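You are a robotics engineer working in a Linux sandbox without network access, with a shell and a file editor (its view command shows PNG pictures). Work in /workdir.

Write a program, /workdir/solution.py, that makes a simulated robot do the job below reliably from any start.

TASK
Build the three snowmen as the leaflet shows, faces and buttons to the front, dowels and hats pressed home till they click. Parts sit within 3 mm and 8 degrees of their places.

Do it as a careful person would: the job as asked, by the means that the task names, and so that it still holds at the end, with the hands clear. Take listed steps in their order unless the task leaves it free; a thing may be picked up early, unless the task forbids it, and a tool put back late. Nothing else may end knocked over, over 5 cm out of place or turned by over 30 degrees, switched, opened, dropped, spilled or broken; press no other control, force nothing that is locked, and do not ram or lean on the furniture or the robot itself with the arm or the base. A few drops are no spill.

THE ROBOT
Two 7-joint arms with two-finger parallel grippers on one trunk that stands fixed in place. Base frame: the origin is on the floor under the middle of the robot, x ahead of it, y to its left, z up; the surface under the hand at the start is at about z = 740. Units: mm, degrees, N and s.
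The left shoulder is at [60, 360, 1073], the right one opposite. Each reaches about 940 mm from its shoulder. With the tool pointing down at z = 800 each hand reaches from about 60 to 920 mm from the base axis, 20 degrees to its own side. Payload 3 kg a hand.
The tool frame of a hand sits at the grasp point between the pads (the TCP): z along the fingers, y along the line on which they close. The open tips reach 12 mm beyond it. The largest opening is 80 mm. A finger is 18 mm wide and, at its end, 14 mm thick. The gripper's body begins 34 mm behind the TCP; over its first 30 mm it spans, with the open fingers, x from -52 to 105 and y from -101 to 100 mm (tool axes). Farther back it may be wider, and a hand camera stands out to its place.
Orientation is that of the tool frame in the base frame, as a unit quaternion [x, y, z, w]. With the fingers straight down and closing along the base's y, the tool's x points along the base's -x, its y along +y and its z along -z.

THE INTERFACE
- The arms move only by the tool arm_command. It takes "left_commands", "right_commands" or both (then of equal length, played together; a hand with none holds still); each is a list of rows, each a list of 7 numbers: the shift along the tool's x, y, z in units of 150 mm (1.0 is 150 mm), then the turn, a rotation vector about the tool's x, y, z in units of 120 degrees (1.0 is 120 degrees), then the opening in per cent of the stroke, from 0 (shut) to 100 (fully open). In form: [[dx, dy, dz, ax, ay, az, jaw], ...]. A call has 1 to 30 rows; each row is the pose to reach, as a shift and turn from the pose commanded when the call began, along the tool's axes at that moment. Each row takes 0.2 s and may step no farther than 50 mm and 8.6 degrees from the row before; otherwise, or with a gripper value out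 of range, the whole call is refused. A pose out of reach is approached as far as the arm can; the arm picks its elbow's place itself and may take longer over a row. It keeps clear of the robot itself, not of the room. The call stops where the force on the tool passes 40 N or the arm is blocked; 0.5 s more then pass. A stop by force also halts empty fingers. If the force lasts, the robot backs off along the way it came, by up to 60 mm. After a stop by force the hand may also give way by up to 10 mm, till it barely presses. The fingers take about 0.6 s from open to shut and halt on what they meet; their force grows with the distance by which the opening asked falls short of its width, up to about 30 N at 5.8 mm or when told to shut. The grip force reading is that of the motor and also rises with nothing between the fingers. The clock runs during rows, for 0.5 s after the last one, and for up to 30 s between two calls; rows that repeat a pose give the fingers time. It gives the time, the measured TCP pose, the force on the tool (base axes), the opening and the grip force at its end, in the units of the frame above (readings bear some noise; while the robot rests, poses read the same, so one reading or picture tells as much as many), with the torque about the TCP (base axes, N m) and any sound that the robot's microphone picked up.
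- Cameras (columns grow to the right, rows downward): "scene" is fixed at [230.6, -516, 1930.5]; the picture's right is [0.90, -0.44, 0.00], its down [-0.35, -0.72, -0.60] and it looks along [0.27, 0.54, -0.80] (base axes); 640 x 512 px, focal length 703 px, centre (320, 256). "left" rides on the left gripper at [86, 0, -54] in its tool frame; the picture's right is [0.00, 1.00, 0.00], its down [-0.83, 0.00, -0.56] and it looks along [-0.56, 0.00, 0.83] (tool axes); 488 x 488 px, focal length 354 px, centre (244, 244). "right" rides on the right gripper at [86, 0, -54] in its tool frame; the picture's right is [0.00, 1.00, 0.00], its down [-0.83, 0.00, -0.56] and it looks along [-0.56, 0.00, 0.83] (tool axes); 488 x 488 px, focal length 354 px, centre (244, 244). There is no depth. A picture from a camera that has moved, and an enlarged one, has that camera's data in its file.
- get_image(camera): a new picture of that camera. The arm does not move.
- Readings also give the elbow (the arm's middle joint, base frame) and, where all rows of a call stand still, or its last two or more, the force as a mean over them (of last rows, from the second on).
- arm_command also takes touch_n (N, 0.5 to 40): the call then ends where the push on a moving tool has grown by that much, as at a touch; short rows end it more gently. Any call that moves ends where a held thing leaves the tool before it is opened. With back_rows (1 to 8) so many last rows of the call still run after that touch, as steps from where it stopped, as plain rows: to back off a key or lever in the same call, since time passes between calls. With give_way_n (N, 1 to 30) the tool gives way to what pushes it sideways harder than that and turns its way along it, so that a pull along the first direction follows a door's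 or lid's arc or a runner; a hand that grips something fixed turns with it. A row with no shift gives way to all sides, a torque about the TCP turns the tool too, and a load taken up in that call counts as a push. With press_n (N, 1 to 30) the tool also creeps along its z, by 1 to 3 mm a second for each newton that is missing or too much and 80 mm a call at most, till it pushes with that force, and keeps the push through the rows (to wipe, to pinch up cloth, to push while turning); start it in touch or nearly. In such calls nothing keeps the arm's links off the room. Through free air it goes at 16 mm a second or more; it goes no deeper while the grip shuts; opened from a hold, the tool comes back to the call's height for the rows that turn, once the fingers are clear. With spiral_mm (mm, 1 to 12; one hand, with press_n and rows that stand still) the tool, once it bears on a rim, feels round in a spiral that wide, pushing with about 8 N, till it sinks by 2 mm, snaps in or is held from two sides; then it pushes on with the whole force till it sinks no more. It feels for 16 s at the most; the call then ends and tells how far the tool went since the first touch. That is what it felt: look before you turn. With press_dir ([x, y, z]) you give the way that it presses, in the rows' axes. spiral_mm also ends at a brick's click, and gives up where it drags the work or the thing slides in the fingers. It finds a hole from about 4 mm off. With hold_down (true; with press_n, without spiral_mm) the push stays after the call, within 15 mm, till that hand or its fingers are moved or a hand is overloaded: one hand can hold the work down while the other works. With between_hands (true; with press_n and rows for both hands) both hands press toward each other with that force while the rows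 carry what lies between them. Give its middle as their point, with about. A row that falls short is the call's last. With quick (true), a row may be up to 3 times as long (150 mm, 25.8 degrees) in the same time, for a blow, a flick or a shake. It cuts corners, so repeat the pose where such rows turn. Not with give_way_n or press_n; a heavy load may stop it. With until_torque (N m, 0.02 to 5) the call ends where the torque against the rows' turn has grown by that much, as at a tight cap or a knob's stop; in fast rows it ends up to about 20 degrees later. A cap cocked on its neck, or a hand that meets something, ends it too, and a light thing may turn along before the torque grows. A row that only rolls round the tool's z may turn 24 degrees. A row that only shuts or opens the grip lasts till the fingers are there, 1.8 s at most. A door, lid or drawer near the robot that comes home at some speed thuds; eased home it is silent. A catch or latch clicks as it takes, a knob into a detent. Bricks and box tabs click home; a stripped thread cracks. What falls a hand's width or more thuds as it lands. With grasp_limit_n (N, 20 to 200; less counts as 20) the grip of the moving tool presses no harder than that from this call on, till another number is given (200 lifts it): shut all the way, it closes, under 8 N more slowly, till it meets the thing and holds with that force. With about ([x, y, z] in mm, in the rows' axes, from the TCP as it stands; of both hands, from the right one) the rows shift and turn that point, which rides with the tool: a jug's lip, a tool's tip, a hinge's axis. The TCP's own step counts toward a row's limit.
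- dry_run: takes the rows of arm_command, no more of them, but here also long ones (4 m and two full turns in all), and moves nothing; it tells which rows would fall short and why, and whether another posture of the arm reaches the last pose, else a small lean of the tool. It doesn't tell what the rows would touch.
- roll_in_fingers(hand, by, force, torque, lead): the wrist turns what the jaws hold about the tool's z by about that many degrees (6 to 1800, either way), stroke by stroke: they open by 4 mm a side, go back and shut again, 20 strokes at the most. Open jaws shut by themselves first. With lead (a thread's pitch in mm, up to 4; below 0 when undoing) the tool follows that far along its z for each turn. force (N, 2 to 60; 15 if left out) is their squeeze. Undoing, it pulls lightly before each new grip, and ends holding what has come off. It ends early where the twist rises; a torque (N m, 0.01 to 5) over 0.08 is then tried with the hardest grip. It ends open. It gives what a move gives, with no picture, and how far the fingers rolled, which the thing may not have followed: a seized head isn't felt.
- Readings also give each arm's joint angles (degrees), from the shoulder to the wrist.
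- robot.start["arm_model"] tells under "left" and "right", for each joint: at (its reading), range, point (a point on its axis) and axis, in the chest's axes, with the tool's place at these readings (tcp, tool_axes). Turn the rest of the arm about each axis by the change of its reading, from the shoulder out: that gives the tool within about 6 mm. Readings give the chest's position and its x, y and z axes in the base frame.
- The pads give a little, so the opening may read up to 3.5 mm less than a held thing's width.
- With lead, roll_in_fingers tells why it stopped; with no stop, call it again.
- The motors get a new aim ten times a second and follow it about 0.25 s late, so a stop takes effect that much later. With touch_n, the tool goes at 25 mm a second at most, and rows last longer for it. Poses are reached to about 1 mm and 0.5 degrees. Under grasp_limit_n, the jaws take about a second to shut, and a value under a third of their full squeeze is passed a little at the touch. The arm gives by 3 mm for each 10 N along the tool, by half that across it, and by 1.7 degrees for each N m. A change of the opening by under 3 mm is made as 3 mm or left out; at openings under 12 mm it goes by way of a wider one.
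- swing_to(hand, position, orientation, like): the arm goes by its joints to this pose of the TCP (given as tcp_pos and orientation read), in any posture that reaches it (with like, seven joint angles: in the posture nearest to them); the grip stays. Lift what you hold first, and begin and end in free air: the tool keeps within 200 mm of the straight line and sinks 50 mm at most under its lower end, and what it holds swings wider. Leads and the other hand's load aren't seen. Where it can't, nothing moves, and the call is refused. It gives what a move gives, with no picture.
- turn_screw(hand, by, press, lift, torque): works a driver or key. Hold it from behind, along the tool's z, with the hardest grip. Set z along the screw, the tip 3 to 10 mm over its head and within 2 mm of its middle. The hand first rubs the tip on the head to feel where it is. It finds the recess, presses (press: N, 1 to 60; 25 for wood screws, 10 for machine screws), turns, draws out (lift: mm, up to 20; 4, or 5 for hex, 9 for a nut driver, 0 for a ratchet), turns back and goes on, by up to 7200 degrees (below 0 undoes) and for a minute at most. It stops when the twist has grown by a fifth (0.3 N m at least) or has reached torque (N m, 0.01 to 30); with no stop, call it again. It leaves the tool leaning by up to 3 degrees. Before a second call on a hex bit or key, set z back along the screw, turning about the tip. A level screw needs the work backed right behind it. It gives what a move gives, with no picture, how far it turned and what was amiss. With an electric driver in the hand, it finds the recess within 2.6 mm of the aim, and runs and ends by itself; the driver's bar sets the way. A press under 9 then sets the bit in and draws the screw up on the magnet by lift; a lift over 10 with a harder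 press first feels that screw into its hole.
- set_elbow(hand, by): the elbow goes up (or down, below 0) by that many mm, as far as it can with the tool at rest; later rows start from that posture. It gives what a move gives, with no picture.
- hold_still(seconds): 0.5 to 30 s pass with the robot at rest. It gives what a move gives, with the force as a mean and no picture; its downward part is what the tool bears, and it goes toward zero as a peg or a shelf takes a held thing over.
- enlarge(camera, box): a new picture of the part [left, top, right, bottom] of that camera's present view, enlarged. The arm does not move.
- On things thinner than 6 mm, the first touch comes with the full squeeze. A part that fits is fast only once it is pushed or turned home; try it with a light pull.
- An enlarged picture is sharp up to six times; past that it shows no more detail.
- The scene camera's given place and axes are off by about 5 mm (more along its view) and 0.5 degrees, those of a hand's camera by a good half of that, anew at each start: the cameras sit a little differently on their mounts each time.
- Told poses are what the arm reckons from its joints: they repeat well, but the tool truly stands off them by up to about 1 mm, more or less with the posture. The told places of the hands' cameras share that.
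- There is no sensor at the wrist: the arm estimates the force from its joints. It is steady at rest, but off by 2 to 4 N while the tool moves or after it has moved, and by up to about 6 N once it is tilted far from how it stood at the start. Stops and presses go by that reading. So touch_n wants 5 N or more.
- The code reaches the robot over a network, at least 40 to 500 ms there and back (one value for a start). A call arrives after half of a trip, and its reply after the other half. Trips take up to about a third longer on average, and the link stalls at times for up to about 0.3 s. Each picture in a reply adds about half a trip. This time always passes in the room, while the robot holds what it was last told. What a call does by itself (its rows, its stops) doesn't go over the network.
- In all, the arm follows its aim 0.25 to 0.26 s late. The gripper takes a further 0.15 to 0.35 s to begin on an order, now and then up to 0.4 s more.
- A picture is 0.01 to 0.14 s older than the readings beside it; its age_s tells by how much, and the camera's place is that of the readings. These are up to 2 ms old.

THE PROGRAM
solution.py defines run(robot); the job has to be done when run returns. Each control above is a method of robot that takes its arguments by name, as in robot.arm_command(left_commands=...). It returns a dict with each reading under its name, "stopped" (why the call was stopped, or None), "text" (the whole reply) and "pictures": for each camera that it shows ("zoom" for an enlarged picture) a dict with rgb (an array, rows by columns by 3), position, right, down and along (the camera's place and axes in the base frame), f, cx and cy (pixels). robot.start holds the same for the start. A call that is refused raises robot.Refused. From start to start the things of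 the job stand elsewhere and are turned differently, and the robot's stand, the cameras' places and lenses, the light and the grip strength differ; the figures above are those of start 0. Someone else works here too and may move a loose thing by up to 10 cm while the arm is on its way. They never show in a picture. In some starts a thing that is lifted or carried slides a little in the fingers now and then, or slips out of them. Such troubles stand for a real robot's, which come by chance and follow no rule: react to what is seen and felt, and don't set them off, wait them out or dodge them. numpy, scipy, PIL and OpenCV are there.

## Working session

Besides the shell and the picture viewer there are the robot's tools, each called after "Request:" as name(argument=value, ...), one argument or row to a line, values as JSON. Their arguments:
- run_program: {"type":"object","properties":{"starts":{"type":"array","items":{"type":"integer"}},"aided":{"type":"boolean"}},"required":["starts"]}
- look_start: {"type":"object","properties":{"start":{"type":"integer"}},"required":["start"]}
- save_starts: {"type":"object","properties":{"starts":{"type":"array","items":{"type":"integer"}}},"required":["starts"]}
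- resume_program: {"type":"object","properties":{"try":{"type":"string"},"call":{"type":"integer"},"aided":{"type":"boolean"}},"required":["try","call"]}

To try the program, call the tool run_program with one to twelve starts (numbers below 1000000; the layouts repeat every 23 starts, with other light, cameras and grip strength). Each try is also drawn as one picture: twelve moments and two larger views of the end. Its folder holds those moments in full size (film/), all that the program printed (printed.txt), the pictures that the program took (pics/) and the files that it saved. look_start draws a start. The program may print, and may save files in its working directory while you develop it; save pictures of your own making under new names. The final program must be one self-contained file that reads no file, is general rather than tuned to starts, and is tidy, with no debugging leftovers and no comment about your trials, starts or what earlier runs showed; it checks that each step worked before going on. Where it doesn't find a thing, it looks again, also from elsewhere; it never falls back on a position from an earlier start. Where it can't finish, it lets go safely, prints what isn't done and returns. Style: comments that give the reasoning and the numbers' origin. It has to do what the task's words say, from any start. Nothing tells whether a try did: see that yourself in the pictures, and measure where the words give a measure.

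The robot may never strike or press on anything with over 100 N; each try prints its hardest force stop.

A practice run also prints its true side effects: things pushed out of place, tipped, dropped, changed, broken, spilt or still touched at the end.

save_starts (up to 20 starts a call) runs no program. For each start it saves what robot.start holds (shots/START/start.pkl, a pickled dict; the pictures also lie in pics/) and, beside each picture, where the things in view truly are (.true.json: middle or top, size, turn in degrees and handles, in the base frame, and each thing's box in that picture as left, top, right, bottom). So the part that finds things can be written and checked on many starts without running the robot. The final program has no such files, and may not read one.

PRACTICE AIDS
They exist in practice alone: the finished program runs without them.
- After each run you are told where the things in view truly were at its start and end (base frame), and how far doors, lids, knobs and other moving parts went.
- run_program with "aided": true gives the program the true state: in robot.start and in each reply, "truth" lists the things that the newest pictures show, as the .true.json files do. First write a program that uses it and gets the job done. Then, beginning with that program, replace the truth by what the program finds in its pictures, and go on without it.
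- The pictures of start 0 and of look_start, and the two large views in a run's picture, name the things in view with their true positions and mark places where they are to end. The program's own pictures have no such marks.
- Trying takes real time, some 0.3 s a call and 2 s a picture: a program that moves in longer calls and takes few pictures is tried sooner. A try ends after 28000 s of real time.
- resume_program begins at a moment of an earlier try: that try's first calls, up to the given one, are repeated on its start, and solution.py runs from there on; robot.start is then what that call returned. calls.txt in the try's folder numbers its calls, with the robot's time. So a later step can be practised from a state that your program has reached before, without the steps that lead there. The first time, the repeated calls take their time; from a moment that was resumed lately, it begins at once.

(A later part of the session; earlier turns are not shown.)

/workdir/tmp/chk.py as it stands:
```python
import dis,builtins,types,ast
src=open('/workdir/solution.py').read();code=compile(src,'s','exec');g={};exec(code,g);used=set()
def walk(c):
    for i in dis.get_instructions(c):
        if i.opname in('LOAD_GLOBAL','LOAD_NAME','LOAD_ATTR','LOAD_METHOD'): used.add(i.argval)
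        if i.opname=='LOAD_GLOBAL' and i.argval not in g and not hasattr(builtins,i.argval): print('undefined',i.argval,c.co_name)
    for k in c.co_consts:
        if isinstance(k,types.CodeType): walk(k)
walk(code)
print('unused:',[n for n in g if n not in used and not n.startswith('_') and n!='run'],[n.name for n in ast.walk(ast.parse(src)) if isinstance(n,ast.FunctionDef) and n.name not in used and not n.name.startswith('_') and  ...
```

View /workdir/tmp/g.png

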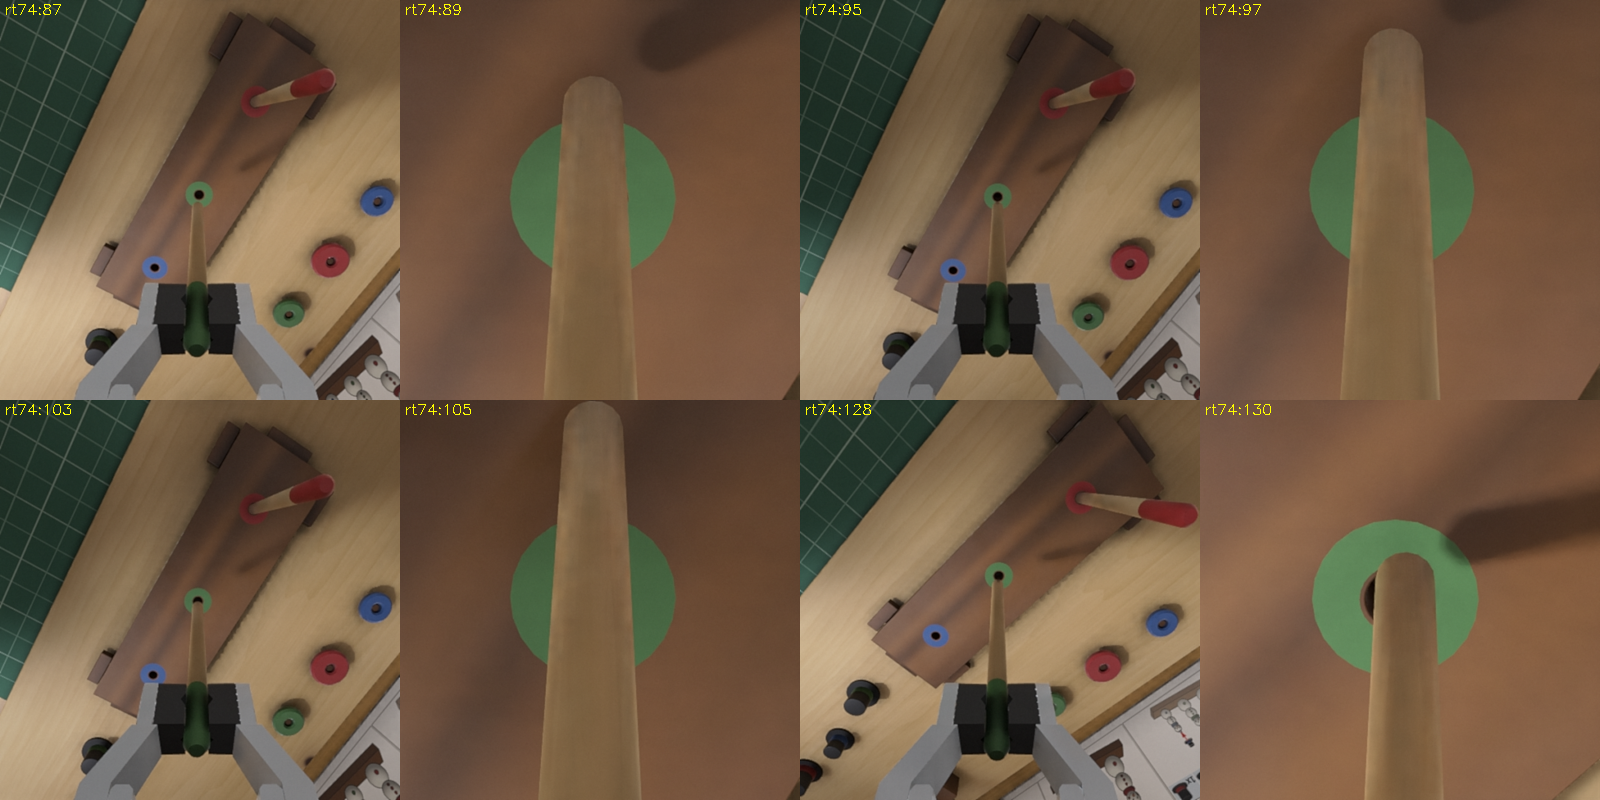

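```bash
cd /workdir && wc -l src/* && cat mk.sh
```

```text
    27 src/00_head.py
    91 src/a_kin.py
   119 src/b_parts.py
   186 src/c_world.py
   234 src/d_vision.py
   410 src/e_find.py
   309 src/f_arm.py
   254 src/g_plan.py
   617 src/h_job.py
  2247 total
#!/bin/bash
cd /workdir; if [ "$1" = dev ]; then cat src/*.py exp/dev.py $2 > solution.py; else cat src/*.py > solution.py; fi; python3 tmp/chk.py; wc -l solution.py
```

```bash
cd /workdir && sed -n 1,420p src/h_job.py
```

```text
# ---------------------------------------------------------------- the job

# Places (from the base) over which pictures are taken: first the usual ones, then the rest of the table.
SURVEY = {'left': [(-70, 330), (170, 340), (90, 60), (-170, 110)], 'right': [(70, -290)]}
SEARCH = [(-240, 380), (-240, 100), (-240, -170), (-200, -420), (0, 440), (290, 220), (40, -120), (230, -370)]
PARK = {'left': (400, 480, 1050), 'right': (480, -300, 1050)}     # before each shoulder, out of the other arm's way
ALL_ROUND = np.arange(0, 360, 15)


class Job:
    def __init__(self, robot):
        self.robot, self.bench = robot, Bench()
        self.arms = left, right = Arm(robot, 'left', self.bench), Arm(robot, 'right', self.bench)
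        left.other, right.other = right, left
        self.focus = np.zeros(3)        # where the part in question was last known to be

    # ---- arms

    def park(self, arm):
        arm.hang_at(PARK[arm.side])

    def leave_door(self, arm):
        """A hand that starts behind the open door comes round its edge; one just before it steps straight away."""
        apart = (self.bench.local(arm.p) - DOOR.middle)[1]
        if apart < 0:
            for aside in -90, 40:
                arm.hang_at(self.bench.point(DOOR.middle[0] - DOOR.half[0] - 150, DOOR.middle[1] + aside, 1150))
        elif apart < 220:
            arm.line(arm.p + (60, 100, 0))

    def arms_for(self, point):
        """The arms, the better one for that place first. Both reach the base and what lies just right of it."""
        return self.arms if self.bench.local(point)[1] > -140 else self.arms[::-1]

    def face(self, point, azimuths, elevations, distances, arms=None, size=10.0, skip=(), toll=None):
        """Brings a camera to look at the point from one of these sides, with a free view of `size` mm round it."""
        bench = self.bench
        for arm in arms or self.arms_for(point):
            self.park(arm.other)
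            p, R = arm.camera_poses(point, *grid(azimuths, elevations, distances))
            sight = p + R @ CAMERA_PLACE - point
            runs = np.arange(size + 8, 150, 12)
            cone = np.concatenate([point + unit(sight)[:, None] * runs[:, None],
                                   np.broadcast_to(size * (1 - runs / 220)[:, None], (len(p), len(runs), 1))], axis=2)
            hidden = -np.minimum(bench.room(cone, OBSTACLES), between(cone, bench.balls(skip)))
            cost = np.maximum(hidden, 0) / 2 + (toll(unit(sight)) if toll else 0)
            cost[~arm.reaches(p, R) | (bench.hand_room(p, R, WIDEST) < 14)] = np.inf
            best = np.argsort(cost)[:min(100, np.isfinite(cost).sum())]
            q, seconds = arm.postures(p[best], R[best])
            if np.isfinite(seconds).any():
                arm.swing(q[(cost[best] + seconds).argmin()])
                return arm
        raise Trouble('no place for the camera')

    # ---- getting to know the bench

    def locate_base(self):
        """The rings in a start picture. Where they don't show, the hands step to the right, but not as far as the door."""
        pictures = self.robot.start['pictures']
        for _ in range(3):
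            for view in [arm.seen(pictures[arm.side]) for arm in self.arms] + [View(pictures['scene'])]:
                found = find_base(view)
                if found:
                    self.bench.origin, self.bench.axes = found
                    return
            for arm in self.arms[::-1]:
                if arm.p[1] > -270:
                    arm.line(arm.p - 130 * Y)
            pictures = {name: self.robot.get_image(camera=name)['pictures'][name] for name in pictures}
        raise Trouble('the base is not to be seen')

    def calibrate(self, arm):
        """Pictures of the rings from above, from both sides and from near by show how the camera is mounted."""
        views, spread = [], np.array([-20, 0, 20])
        for azimuth, elevation, distance in (0, 82, 380), (90, 60, 270), (0, 56, 200), (-90, 60, 270), (0, 40, 300), (0, 75, 230):
            middle = self.bench.point(0, 0, BASE_TOP)
            try:
                self.face(middle, azimuth + spread, elevation + spread / 4, [distance], [arm],
                          toll=lambda sight: angle(-sight, direction(azimuth, -elevation)) / 8)
            except Trouble:
                continue
            views.append(arm.view(middle, 115 if views else 170))
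            if len(views) == 1:
                self.bench.origin, self.bench.axes = find_base(views[0]) or (self.bench.origin, self.bench.axes)
            result = len(views) >= 4 and calibrate(views, self.bench)
            if result:
                arm.mount, self.bench.origin, self.bench.axes = result
                arm.white = white_in(views, self.bench)
                return
        raise Trouble(f'the {arm.side} camera does not see the rings well enough')

    def survey(self, spot, distance=370):
        point = self.bench.point(*spot, TABLE_TOP + 10)
        arm = self.face(point, ALL_ROUND[::2], (66, 76, 86), [distance], toll=lambda sight: 12 * (1 - sight[:, 2]))
        view = arm.view()
        observe(self.bench, view)
        return view

    # ---- finding a part

    def candidates(self, shape, tolerance):
        """The part itself, or else the unnamed ones of its sort and about its size, the likeliest first."""
        if self.bench.known(shape):
            return [self.bench.known(shape)]
        alike = [other for other in SHAPES.values() if other.kind == shape.kind]
        if shape.is_bead:
            alike = [other for other in BEAD_SHAPES if abs(other.radius - shape.radius) <= tolerance]
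        things = [thing for thing in self.bench.things if not thing.named and thing.shape in alike]
        return sorted(things, key=lambda thing: (thing.examined, thing.moves + thing.hemmed_in,
                                                 abs(thing.shape.radius - shape.radius)))

    def find(self, shape):
        """The part, seen from near by; or a bead that may be it, but has to be moved before it can be read."""
        bench, focus = self.bench, self.focus
        spots = [spot for side in SURVEY.values() for spot in side] + SEARCH
        spots = [bench.local(focus)[:2]] + sorted(spots, key=lambda spot: np.linalg.norm(bench.local(focus)[:2] - spot))
        strays, tried = [], np.zeros((0, 3))        # patches of its colour that no known part explains
        for looks in range(45):
            things = self.candidates(shape, 2.1 if looks < 4 or spots else 20)
            if things and things[0].examined:
                self.focus = things[0].p
                return things[0]
            try:
                if things:
                    self.examine(things[0])
                elif strays:
                    place = strays.pop(0)
                    if np.count_nonzero(cdist([place], tried) < 25) < 2:
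                        tried = np.vstack([tried, place])
                        self.examine_part(shape, place)
                elif spots:
                    view = self.survey(spots.pop(0), 320)
                    patches = [] if shape.is_bead else patches_of(view, shape, open_table(view, bench))
                    strays = sorted((view.at_height(uv, TABLE_TOP + 20) for uv in patches),
                                    key=lambda place: np.linalg.norm(place - focus))[:3]
                else:
                    break
            except Trouble as trouble:
                print(f'While looking for the {shape.name}: {trouble}')
        return None

    def examine(self, thing):
        bench, thing.examined, self.focus = self.bench, True, thing.p
        if thing.shape.is_bead:
            self.examine_bead(thing)
        elif thing.named and bench.engaged(thing):
            self.inspect(thing, self.arms)
        elif not thing.is_standing_dowel():
            # It is looked for anew, as a far picture may have mistaken it.
            bench.things.remove(thing)
            seen = self.examine_part(thing.shape, thing.p)
            if seen:
                seen.moves, seen.hemmed_in = thing.moves, thing.hemmed_in
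        elif thing.pixel > 0.7:
            observe(bench, self.face(thing.p, ALL_ROUND, (42, 52), (170, 210), skip=[thing]).view())

    def examine_part(self, shape, place):
        """Close pictures from two or three sides show a scarf, hat or dowel however it lies. Returns it, or None."""
        bench, views = self.bench, []
        shapes = [shape] + [other for other in SHAPES.values()
                            if other.kind == shape.kind == 'hat' and other is not shape and not bench.known(other)]
        # The hand has to keep off it though it isn't known yet.
        blank = Thing(SHAPES['ball', 'red'], place, np.eye(3))

        def toll(sight):
            return sum(np.maximum(0, 60 - angle(sight, view.eye - place)) / 3 for view in views) + 3 * sight[:, 2]

        for _ in range(3):
            bench.things.append(blank)
            try:
                arm = self.face(place, ALL_ROUND, (42, 55, 68), (170, 210), size=20, skip=[blank], toll=toll)
            finally:
                bench.things.remove(blank)
            views.append(arm.view())
            thing = read_part(bench, views, shapes, place)
            if thing:
                thing.examined, thing.pixel = True, views[-1].pixel(thing.p)
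                bench.things.append(thing)
                return thing
        return None

    def examine_bead(self, thing):
        """Walks the camera round a bead till its hole and its spots have shown what it is and how it lies."""
        bench, views = self.bench, []
        thing.oriented = False

        def toll(sight):
            """Toward the face if there is a hint of it, and away from the sides seen already."""
            novelty = np.min([85 + 0 * sight[:, 0]] + [angle(sight, view.eye - thing.p) for view in views], axis=0)
            if thing.hint is None:
                return -novelty / 5 + 4 * sight[:, 2]
            return -np.minimum(novelty, 25) / 2 + angle(sight, thing.hint + 0.5 * Z) / 5

        while len(views) < 5 and not thing.oriented:
            arm = self.face(thing.p, ALL_ROUND, (30, 42, 60), (165, 220), size=thing.shape.radius, skip=[thing], toll=toll)
            views.append(arm.view(thing.p, thing.shape.radius + 18))
            views[-1].hide(bench.balls([thing]))
            thing.hint, thing.pixel = None, 0.4
            if read_bead(bench, views, thing, [shape for shape in BEAD_SHAPES if not bench.known(shape)]) < 0.4:
                bench.things.remove(thing)
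                observe(bench, arm.view())
                return

    # ---- carrying a part

    def grasp(self, arm, thing, plan):
        bench, R, rise = self.bench, plan.pick.R, plan.pick.rise * Z
        arm.swing(plan.pick.posture)
        observe(bench, arm.view())
        if thing not in bench.things:
            raise Trouble('it is no longer where it was')
        p = thing.p - R @ plan.hold.p
        if bench.hand_room(p[None], R[None], plan.gap)[0] < -0.8:
            raise Trouble('something is in the way of the fingers')
        arm.line(p + rise, R, jaw=plan.gap)
        arm.feel(p, R, 8)
        landed = np.linalg.norm(arm.p - p) < 3
        if landed and thing.shape.is_soft:
            arm.pinch(plan.width)       # a scarf's 9.5 mm hole squashes with it, and has to take the dowel
        elif landed:
            arm.grip(0)
        else:
            arm.shun(plan.pick.posture)
        # The pads give, so the opening reads up to 3.5 mm less than a hard part's width.
        if not (landed and arm.squeeze > 0.8 and -5.5 < arm.width - plan.width < 3):
            thing.examined, thing.pixel = False, np.inf
            arm.grip(plan.gap)
            arm.line(p + rise, R, jaw=WIDEST)
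            raise Trouble('the fingers did not close on it' if landed else 'the hand met something')
        # The fingers have drawn it to their middle.
        offset = (thing.p - arm.p) @ arm.R
        offset[1] = plan.hold.p[1]
        arm.held, arm.hold = thing, (offset, arm.R.T @ thing.R if thing.shape.is_bead else plan.hold.R)
        thing.p, thing.R = arm.p + arm.R @ offset, arm.R @ arm.hold[1]
        arm.gripped, arm.pick, arm.meant = arm.width, plan.pick._replace(p=p), plan.hold

    def lift(self, arm, rise):
        """Guarded, since a part that sticks on its dowel would take the light base with it."""
        top = arm.aim[0] + rise * Z
        arm.feel(top, force=9) if rise > HOVER else arm.line(top)
        if arm.has_lost() or arm.p[2] < top[2] - 5:
            raise Trouble('it did not come up with the hand')

    def approach(self, arm, destination, gap):
        """Carries the part to over its destination, by the hold it really has.

        A tight plan may fail on that by a hair; then the planned hold stands in for it, if the two are much alike.
        """
        (p, R), meant = arm.hold, arm.meant
        alike = np.linalg.norm(p - meant.p) < 2.5 and np.linalg.norm(turn_between(R, meant.R)) < 4
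        station = destination(arm, arm.held, Holds(np.array([p, meant.p]), np.array([R, meant.R]), 0), gap)
        choice = station.best(np.array([0, 30 if alike else np.inf]))
        if np.isinf(choice.cost):
            raise Trouble('it cannot be put there as it is held')
        arm.swing(choice.posture)
        if arm.has_lost():
            raise Trouble('it has slipped out')
        return choice

    def gauge_hold(self, arm, view, play=0.9):
        """Measures how the part sits in the fingers. It may have slid down, and sideways by about `play` mm."""
        thing = arm.held
        shape = thing.shape
        view.hide(self.bench.balls([thing]))
        # A bead's outline doesn't tell its tilt; that of a dowel seen from its end tells little, as the tip hides it.
        end_on = shape.kind == 'dowel' and angle(view.eye - thing.p, thing.R[:, 2]) < 25
        tilt_slack = 0.01 if shape.is_bead else 1 if end_on else 4

        def fitted(slack, up=Z, drop=0, tilt=0):
            return fit(shape.pieces, thing.p - drop * up, turn(arm.R[:, 1], tilt) @ thing.R, [view], 4.0,
                       slack, align(Z, up), tilt_slack)

        # One picture shows distance badly, so the hold is trusted unless a slid one fits clearly better.
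        best = fitted([0.6 if play else 0.2] * 3)
        if play:
            up_at_pick = arm.R @ arm.pick.R[2]
            ups = [Z, up_at_pick] if angle(up_at_pick, Z) > 15 else [Z]
            starts = product(ups, (0, 6, -6), [0] if shape.is_bead or best.support > 0.6 else (-14, -7, 0, 7, 14))
            slid = max((fitted((play, play, 6), *start) for start in starts), key=lambda result: result.support)
            best = slid if slid.support > best.support + 0.1 else best
        if best.support < 0.3:
            return
        R = best.R
        if shape.is_bead:
            axis, clear = find_hole([view], best.p, shape.radius, R[:, 2], 16)
            # The grasp itself is truer than this measure, unless the bead has turned by some degrees.
            if clear > 0.5 and angle(axis, R[:, 2]) > 3:
                R = align(R[:, 2], axis) @ R
        thing.p, thing.R = best.p, R
        arm.hold = (thing.p - arm.p) @ arm.R, arm.R.T @ R

    def release(self, arm, gap, rise):
        thing, arm.held = arm.held, None
        arm.line(arm.p, jaw=gap)        # aiming where it is takes the push off before the fingers open
        arm.line(arm.aim[0] + rise * Z, jaw=WIDEST)
        return thing

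    def set_down(self, arm, gap):
        bench, thing = self.bench, arm.held
        for _ in range(3):
            choice = self.approach(arm, on_the_table, gap)
            p, R, view = thing.p - choice.rise * Z, thing.R, arm.view()
            self.gauge_hold(arm, view)
            observe(bench, view, thing)
            if bench.hand_room(choice.p[None], choice.R[None], gap, [thing])[0] > 0 and between(
                    carried(thing.shape.balls, p, R)[None], bench.balls([thing]))[0] > 5:
                break
        else:
            raise Trouble('no spot on the table is free')
        p[2] = bench.ground(p) + thing.shape.stand(R)
        arm.feel(*arm.holding(p - 0.7 * Z, R))
        thing.p, self.focus = np.append(thing.p[:2], p[2]), p
        self.release(arm, gap, choice.rise)
        thing.hint, thing.expected = (thing.R[:, 0], thing.R) if thing.oriented else (None, None)
        thing.examined, thing.pixel, thing.moves = False, np.inf, thing.moves + 1

    # ---- building

    def sight_guide(self, arm, play):
        """Measures the part in the fingers and what it goes onto in one picture, so that the camera's errors cancel.

        Returns the mouth of the socket or the tip of the dowel, and the direction of the way in.
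        """
        bench, thing = self.bench, arm.held
        colour = thing.shape.colour
        view = arm.view()
        self.gauge_hold(arm, view, play)
        if thing.shape.kind == 'dowel':
            arm.line(*arm.holding(bench.socket(colour) + (10 - thing.shape.low) * Z, upright(thing.R)))
            view = arm.view(bench.socket(colour) + 5 * Z, 24)
            self.gauge_hold(arm, view, 0)
            view.hide(bench.balls())
            ring = find_socket(view, colour, bench.socket(colour))
            # Where the fingers hide the ring, its place from the calibration has to do.
            return ring.p if ring.support > 0.4 else bench.socket(colour), Z
        # The scarf has the tip's colour and lies behind it, so the two are measured as one.
        stack = bench.stack(colour)
        dowel, pieces = stack[0], stack[0].shape.pieces[1:]
        if thing.shape.kind == 'head':
            pieces = pieces + [piece.raised(stack[-1].p[2] - dowel.p[2]) for piece in stack[-1].shape.pieces]
        view.hide(bench.balls([dowel, stack[-1]] if thing.shape.kind == 'head' else [dowel]))
        result = fit(pieces, dowel.p, dowel.R, [view], 4.0, (0.4, 0.4, 0.5), tilt_slack=play, pivot=dowel.shape.low)
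        if view.match(pieces, result.p, result.R)[1] < 0.5:
            raise Trouble('its dowel is not to be seen')
        dowel.p, dowel.R = result.p, result.R
        return dowel.p + dowel.shape.high * dowel.R[:, 2], dowel.R[:, 2]

    def enter(self, arm, gap):
        """Brings the held part onto its dowel, or the dowel into its socket."""
        thing = arm.held
        shape, (seat, front) = thing.shape, self.bench.seat(thing.shape)
        # Dowels and hats go in by 7 mm before they bind; the others go deeper than a misjudged hold could feign.
        depth = 6 if shape.clicks else 13
        for play in 0.9, 2.0, 4.0:
            choice = self.approach(arm, on_its_seat, gap)
            mouth, axis = self.sight_guide(arm, play)
            R = align(Z, axis) @ (front if shape.is_bead else upright(thing.R))
            entry = mouth - shape.low * axis
            arm.line(*arm.holding(entry + max(thing.p[2] - entry[2], 5) * axis, R))
            arm.feel(*arm.holding(entry - depth * axis, R), pace=2)
            if arm.has_lost():
                raise Trouble('it has slipped out')
            if shape.is_soft:
                self.gauge_hold(arm, arm.view())        # it would slide in the light grip before a touch is felt
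            # A scarf that has caught on the tip is never lifted off again, as it would pull the base up.
            if self.bench.engaged(thing, 3 if shape.is_soft else depth - 4):
                return
            # It stands on the rim: up again, and a new look.
            arm.line(*arm.holding(entry + (seat[2] + choice.rise - entry[2]) * Z, R))
        raise Trouble('it does not go in')

    def settle(self, arm, gap):
        """Takes an engaged part down to its seat and lets go.

        A dowel has 2 degrees of play in its socket and stays as it is pushed, so each part sets it upright anew.
        """
        thing = arm.held
        shape, (seat, front) = thing.shape, self.bench.seat(thing.shape)
        R = front if shape.is_bead else upright(thing.R)

        def centre():
            arm.line(*arm.holding(np.append(seat[:2], thing.p[2]), R))

        if shape.clicks:
            centre()
            # The arm yields 0.6 mm for each newton, so a press has to aim well beyond the seat. The second
            # one goes so far that the palm takes over if a dowel slides in the fingers.
            for beyond, force in (20, 20), (45 if shape.kind == 'dowel' else 25, 30):
                if not thing.clicked and not arm.has_lost():
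                    thing.clicked = 'snap' in arm.line(*arm.holding(seat - beyond * Z, R), pace=2, touch_n=force)['text']
            centre()
        else:
            arm.feel(*arm.holding(seat - 1.5 * Z, R), force=8, pace=5)
            if thing.p[2] > seat[2] + 3 and not shape.is_soft:
                arm.line(*arm.holding(seat - 6 * Z, R), pace=5, touch_n=16)
        self.release(arm, gap, rise_from(self.bench, shape, seat) + max(0, seat[2] - thing.p[2]))
        thing.p, thing.R, self.focus = seat, R, seat
        for dowel in self.bench.stack(shape.colour)[:1]:
            dowel.p, dowel.R = self.bench.seat(dowel.shape)

    def inspect(self, thing, arms):
        """Looks whether a part is on its snowman, and how it sits. Returns what is amiss, if anything."""
        bench, shape = self.bench, thing.shape
        (seat, front), stack = bench.seat(shape), [thing] + bench.stack(shape.colour)
        # From some 35 degrees above its front, a part stands against the board and not against the white leaflet.
        arm = self.face(seat, (-20, 0, 20), (25, 35, 45), (170, 220, 280), arms, shape.radius, stack,
                        toll=lambda sight: angle(sight, front[:, 0] + 0.7 * Z) / 6)
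        # A scarf may hang anywhere up to the dowel's tip, and askew.
        heights = range(0, 50 if shape.is_soft else 15, 7)
        view = arm.view(seat + heights[-1] / 2 * Z, shape.radius + 16 + heights[-1] / 2)
        view.hide(bench.balls(stack))
        fits = [fit(shape.pieces, seat + up * Z, upright(thing.R), [view], 4.0, (0.7, 0.7, 5), pivot=shape.low,
                    tilt_slack=0.01 if shape.is_bead else 3 + up / 4) for up in heights]
        alike = [view.match(shape.pieces, result.p, result.R)[1] for result in fits]
        best = int(np.argmax([result.support + share - up / 150 for result, share, up in zip(fits, alike, heights)]))
        if alike[best] < 0.55 or fits[best].support < 0.25:
            bench.things.remove(thing)
            return 'it is not on its snowman'
```

```bash
cd /workdir && sed -n 420,620p src/h_job.py
```

```text
            return 'it is not on its snowman'
        thing.p, thing.R = fits[best].p, fits[best].R
        thing.named = thing.oriented = thing.examined = True
        high, turned = thing.p[2] - seat[2], 0.0
        if shape.is_bead:
            # A head's cheeks merge with the scarf and the dowel's tip.
            materials = ('black', 'orange') if shape.kind == 'head' else (shape.colour,)
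            score, _, thing.R = read_marks([centred(view, thing)], thing, [shape], Z, 1.0, materials)[0]
            thing.oriented = thing.examined = score > 0.3
            turned = np.linalg.norm(turn_between(thing.R, front)) if thing.oriented else 180
            # Beads slide freely, so one that seems a little high is only misjudged.
            if high < 5:
                thing.p, high = seat, 0.0
        # Well within what the task allows, to leave room for the error of this measure.
        if high > 2.2 or turned > 5:
            return f'it sits {high:.1f} mm high and {turned:.0f} degrees turned'
        return None

    def lean_of(self, hat, arms):
        """How far (mm) a hat is off its socket's axis; the parts below it are off by less.

        Its brim is measured from above, from two sides so that the camera's errors cancel. Against the
        dark base it shows only by its tone, and a bead's outline may lie close beside it.
        """
        seat, stack = self.bench.seat(hat.shape)[0], [hat] + self.bench.stack(hat.shape.colour)
        brim, places, sides = [Piece(None, hat.shape.pieces[0].profile)], [], []

        def toll(sight):
            return 60 * (1 - sight[:, 2]) + sum(4 * unit(sight[:, :2]) @ side for side in sides)

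        while len(places) < 2 and len(sides) < 4:
            arm = self.face(seat, ALL_ROUND, (70, 78, 86), (170, 220), arms, skip=stack, toll=toll)
            view = arm.view(seat, hat.shape.radius + 10)
            view.hide(self.bench.balls(stack))
            sides.append(unit(view.eye[:2] - seat[:2]))
            result = max((fit(brim, seat + shift, np.eye(3), [view], 4.0, (5, 5, 0.5), swell_slack=0.4)
                          for shift in circle(2.5, 3)), key=lambda result: result.support)
            if result.support > 0.75:
                places.append(result.p)
        if not places:
            self.bench.things.remove(hat)
            raise Trouble('it is not on its snowman')
        hat.p = np.mean(places, axis=0)
        return np.linalg.norm((hat.p - seat)[:2])

    def fault(self, thing, arms):
        """What is amiss with a part on its snowman, if anything. A click tells better than a look that it is home."""
        amiss = None if thing.clicked else self.inspect(thing, arms)
        # Of the 3 mm allowed, 1.3 are left for the error of the measure; each try to right it leaves a little less.
        if not amiss and thing.shape.kind == 'hat' and self.lean_of(thing, arms) > 1.7 + 0.2 * thing.moves:
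            amiss, thing.moves = 'the snowman leans', thing.moves + 1
        return amiss

    def plan(self, thing, to_seat=True):
        """The first arm that has a free grasp, and that grasp."""
        for arm in self.arms_for(thing.p):
            self.park(arm.other)
            plan = plan_move(arm, thing, to_seat)
            if plan:
                return arm, plan
        return None, None

    def make_room(self, thing):
        """Where loose parts hem one in, sets aside that which is most in the way of the hand."""
        bench, everything = self.bench, self.bench.things
        loose = [other for other in everything
                 if other is not thing and other.shape.kind != 'dowel' and not bench.engaged(other)]
        bench.things = [other for other in everything if other not in loose]
        wish = plan_move(self.arms[0], thing) or plan_move(self.arms[1], thing)
        bench.things = everything

        def room(other):
            return bench.hand_room(wish.pick.p[None], wish.pick.R[None], wish.gap, set(everything) - {other})[0]

        for other in sorted(loose, key=room)[:3] if wish else []:
            if not other.examined and other.shape.is_bead:
                self.examine(other)
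            arm, plan = self.plan(other, to_seat=False) if other in bench.things else (None, None)
            if plan:
                self.grasp(arm, other, plan)
                self.lift(arm, plan.pick.rise)
                return self.set_down(arm, plan.gap)

    def advance(self, thing):
        """One grasp: the part goes to its seat, or to the table to be taken better."""
        bench, shape = self.bench, thing.shape
        arm, plan = self.plan(thing)
        if not plan:
            if thing.hemmed_in:
                self.make_room(thing)
            thing.examined, thing.pixel, thing.hemmed_in = False, np.inf, True
            self.survey(bench.local(thing.p)[:2], 240)
            raise Trouble('no grasp is free')
        # What is on its dowel already and only sits high or a little turned is put right where it is.
        seat, front = bench.seat(shape)
        turned = np.linalg.norm(turn_between(thing.R, front)) if shape.is_bead else 0
        in_place = bench.engaged(thing) and thing.oriented and turned < 40
        self.grasp(arm, thing, plan)
        if not in_place:
            self.lift(arm, plan.pick.rise)
            if plan.destination is on_the_table:
                return self.set_down(arm, plan.gap)
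            self.enter(arm, plan.gap)
        elif shape.is_bead:
            # Raised a little, it doesn't turn the bead below it.
            arm.line(arm.aim[0] + 3 * Z)
            arm.line(*arm.holding(thing.p, front))
        self.settle(arm, plan.gap)
        amiss = self.fault(thing, [arm, arm.other])
        # What should click and hasn't gets a second press, even if it looks to be home.
        if amiss or shape.clicks and not thing.clicked and not in_place:
            raise Trouble(amiss or 'it has not clicked')
        thing.built = True

    def put_back(self, arm, gap):
        """Takes the part back the way it came."""
        arm.swing(arm.pick.posture)
        arm.feel(arm.pick.p, arm.pick.R)
        self.release(arm, gap, arm.pick.rise)

    def empty_hand(self, arm):
        """After a trouble: notes it if the part has slipped out, and else sets it down."""
        thing, gap = arm.held, arm.gripped + 12
        for way_out in self.set_down, self.put_back, None:
            arm.read(self.robot.hold_still(seconds=1))
            thing.examined, thing.pixel, self.focus = False, np.inf, thing.p
            lost = arm.has_lost()
            if lost or self.bench.engaged(thing) or not way_out:
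                if not lost:
                    arm.feel(arm.p - (thing.p[2] - self.bench.ground(thing.p) - thing.shape.stand(thing.R)) * Z)
                self.bench.things.remove(self.release(arm, gap, HOVER))
                return
            try:
                return way_out(arm, gap)
            except Trouble as trouble:
                print(f'While setting down the {thing.shape.name}: {trouble}')

    def build(self, shape):
        """Brings a part to its seat, or checks that it still sits right. Returns whether it does."""
        bench, troubled = self.bench, False
        for _ in range(12):
            try:
                thing = bench.known(shape)
                if thing and thing.built:
                    amiss = self.fault(thing, self.arms)
                    thing.built = not amiss
                    if amiss:
                        raise Trouble(amiss)
                elif troubled and not thing:
                    # A part that has gone missing may have dropped onto its dowel.
                    thing = Thing(shape, *bench.seat(shape))
                    bench.things.append(thing)
                    thing.built = not self.inspect(thing, self.arms) and not shape.clicks
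                thing, troubled = self.find(shape), False
                if not thing:
                    print(f'The {shape.name} is not to be found.')
                    return False
                if not thing.built:
                    self.advance(thing)
                if thing.built:
                    return True
            except Trouble as trouble:
                print(f'The {shape.name}: {trouble}')
                troubled = True
                for arm in self.arms:
                    if arm.held:
                        self.empty_hand(arm)
        return False

    def work(self):
        self.locate_base()
        self.leave_door(self.arms[1])
        for arm in self.arms:
            self.calibrate(arm)
            for spot in SURVEY[arm.side]:
                with suppress(Trouble):
                    self.survey(spot)
        # A part that can't be had is tried once more when the others of its kind are out of the way.
        for kind, colour in product(STEPS, 2 * COLOURS):
            stack = self.bench.stack(colour)
            # A bead is looked at again before it is covered, since it can't be turned after that.
            if len(stack) == STEPS.index(kind) and all(self.build(top.shape) for top in stack[-1:] if top.shape.is_bead):
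                self.build(SHAPES[kind, colour])
        for hat in [thing for thing in self.bench.things if thing.built and thing.shape.kind == 'hat']:
            self.build(hat.shape)
        for arm in self.arms:
            self.park(arm)


def run(robot):
    job = Job(robot)
    try:
        job.work()
    except Trouble as trouble:
        print(f'Stopped: {trouble}')
    built = [thing.shape for thing in job.bench.things if thing.built]
    missing = [shape.name for shape in SHAPES.values() if shape not in built]
    print('Not done: ' + ', '.join(missing) if missing else 'All three snowmen are built.')
```

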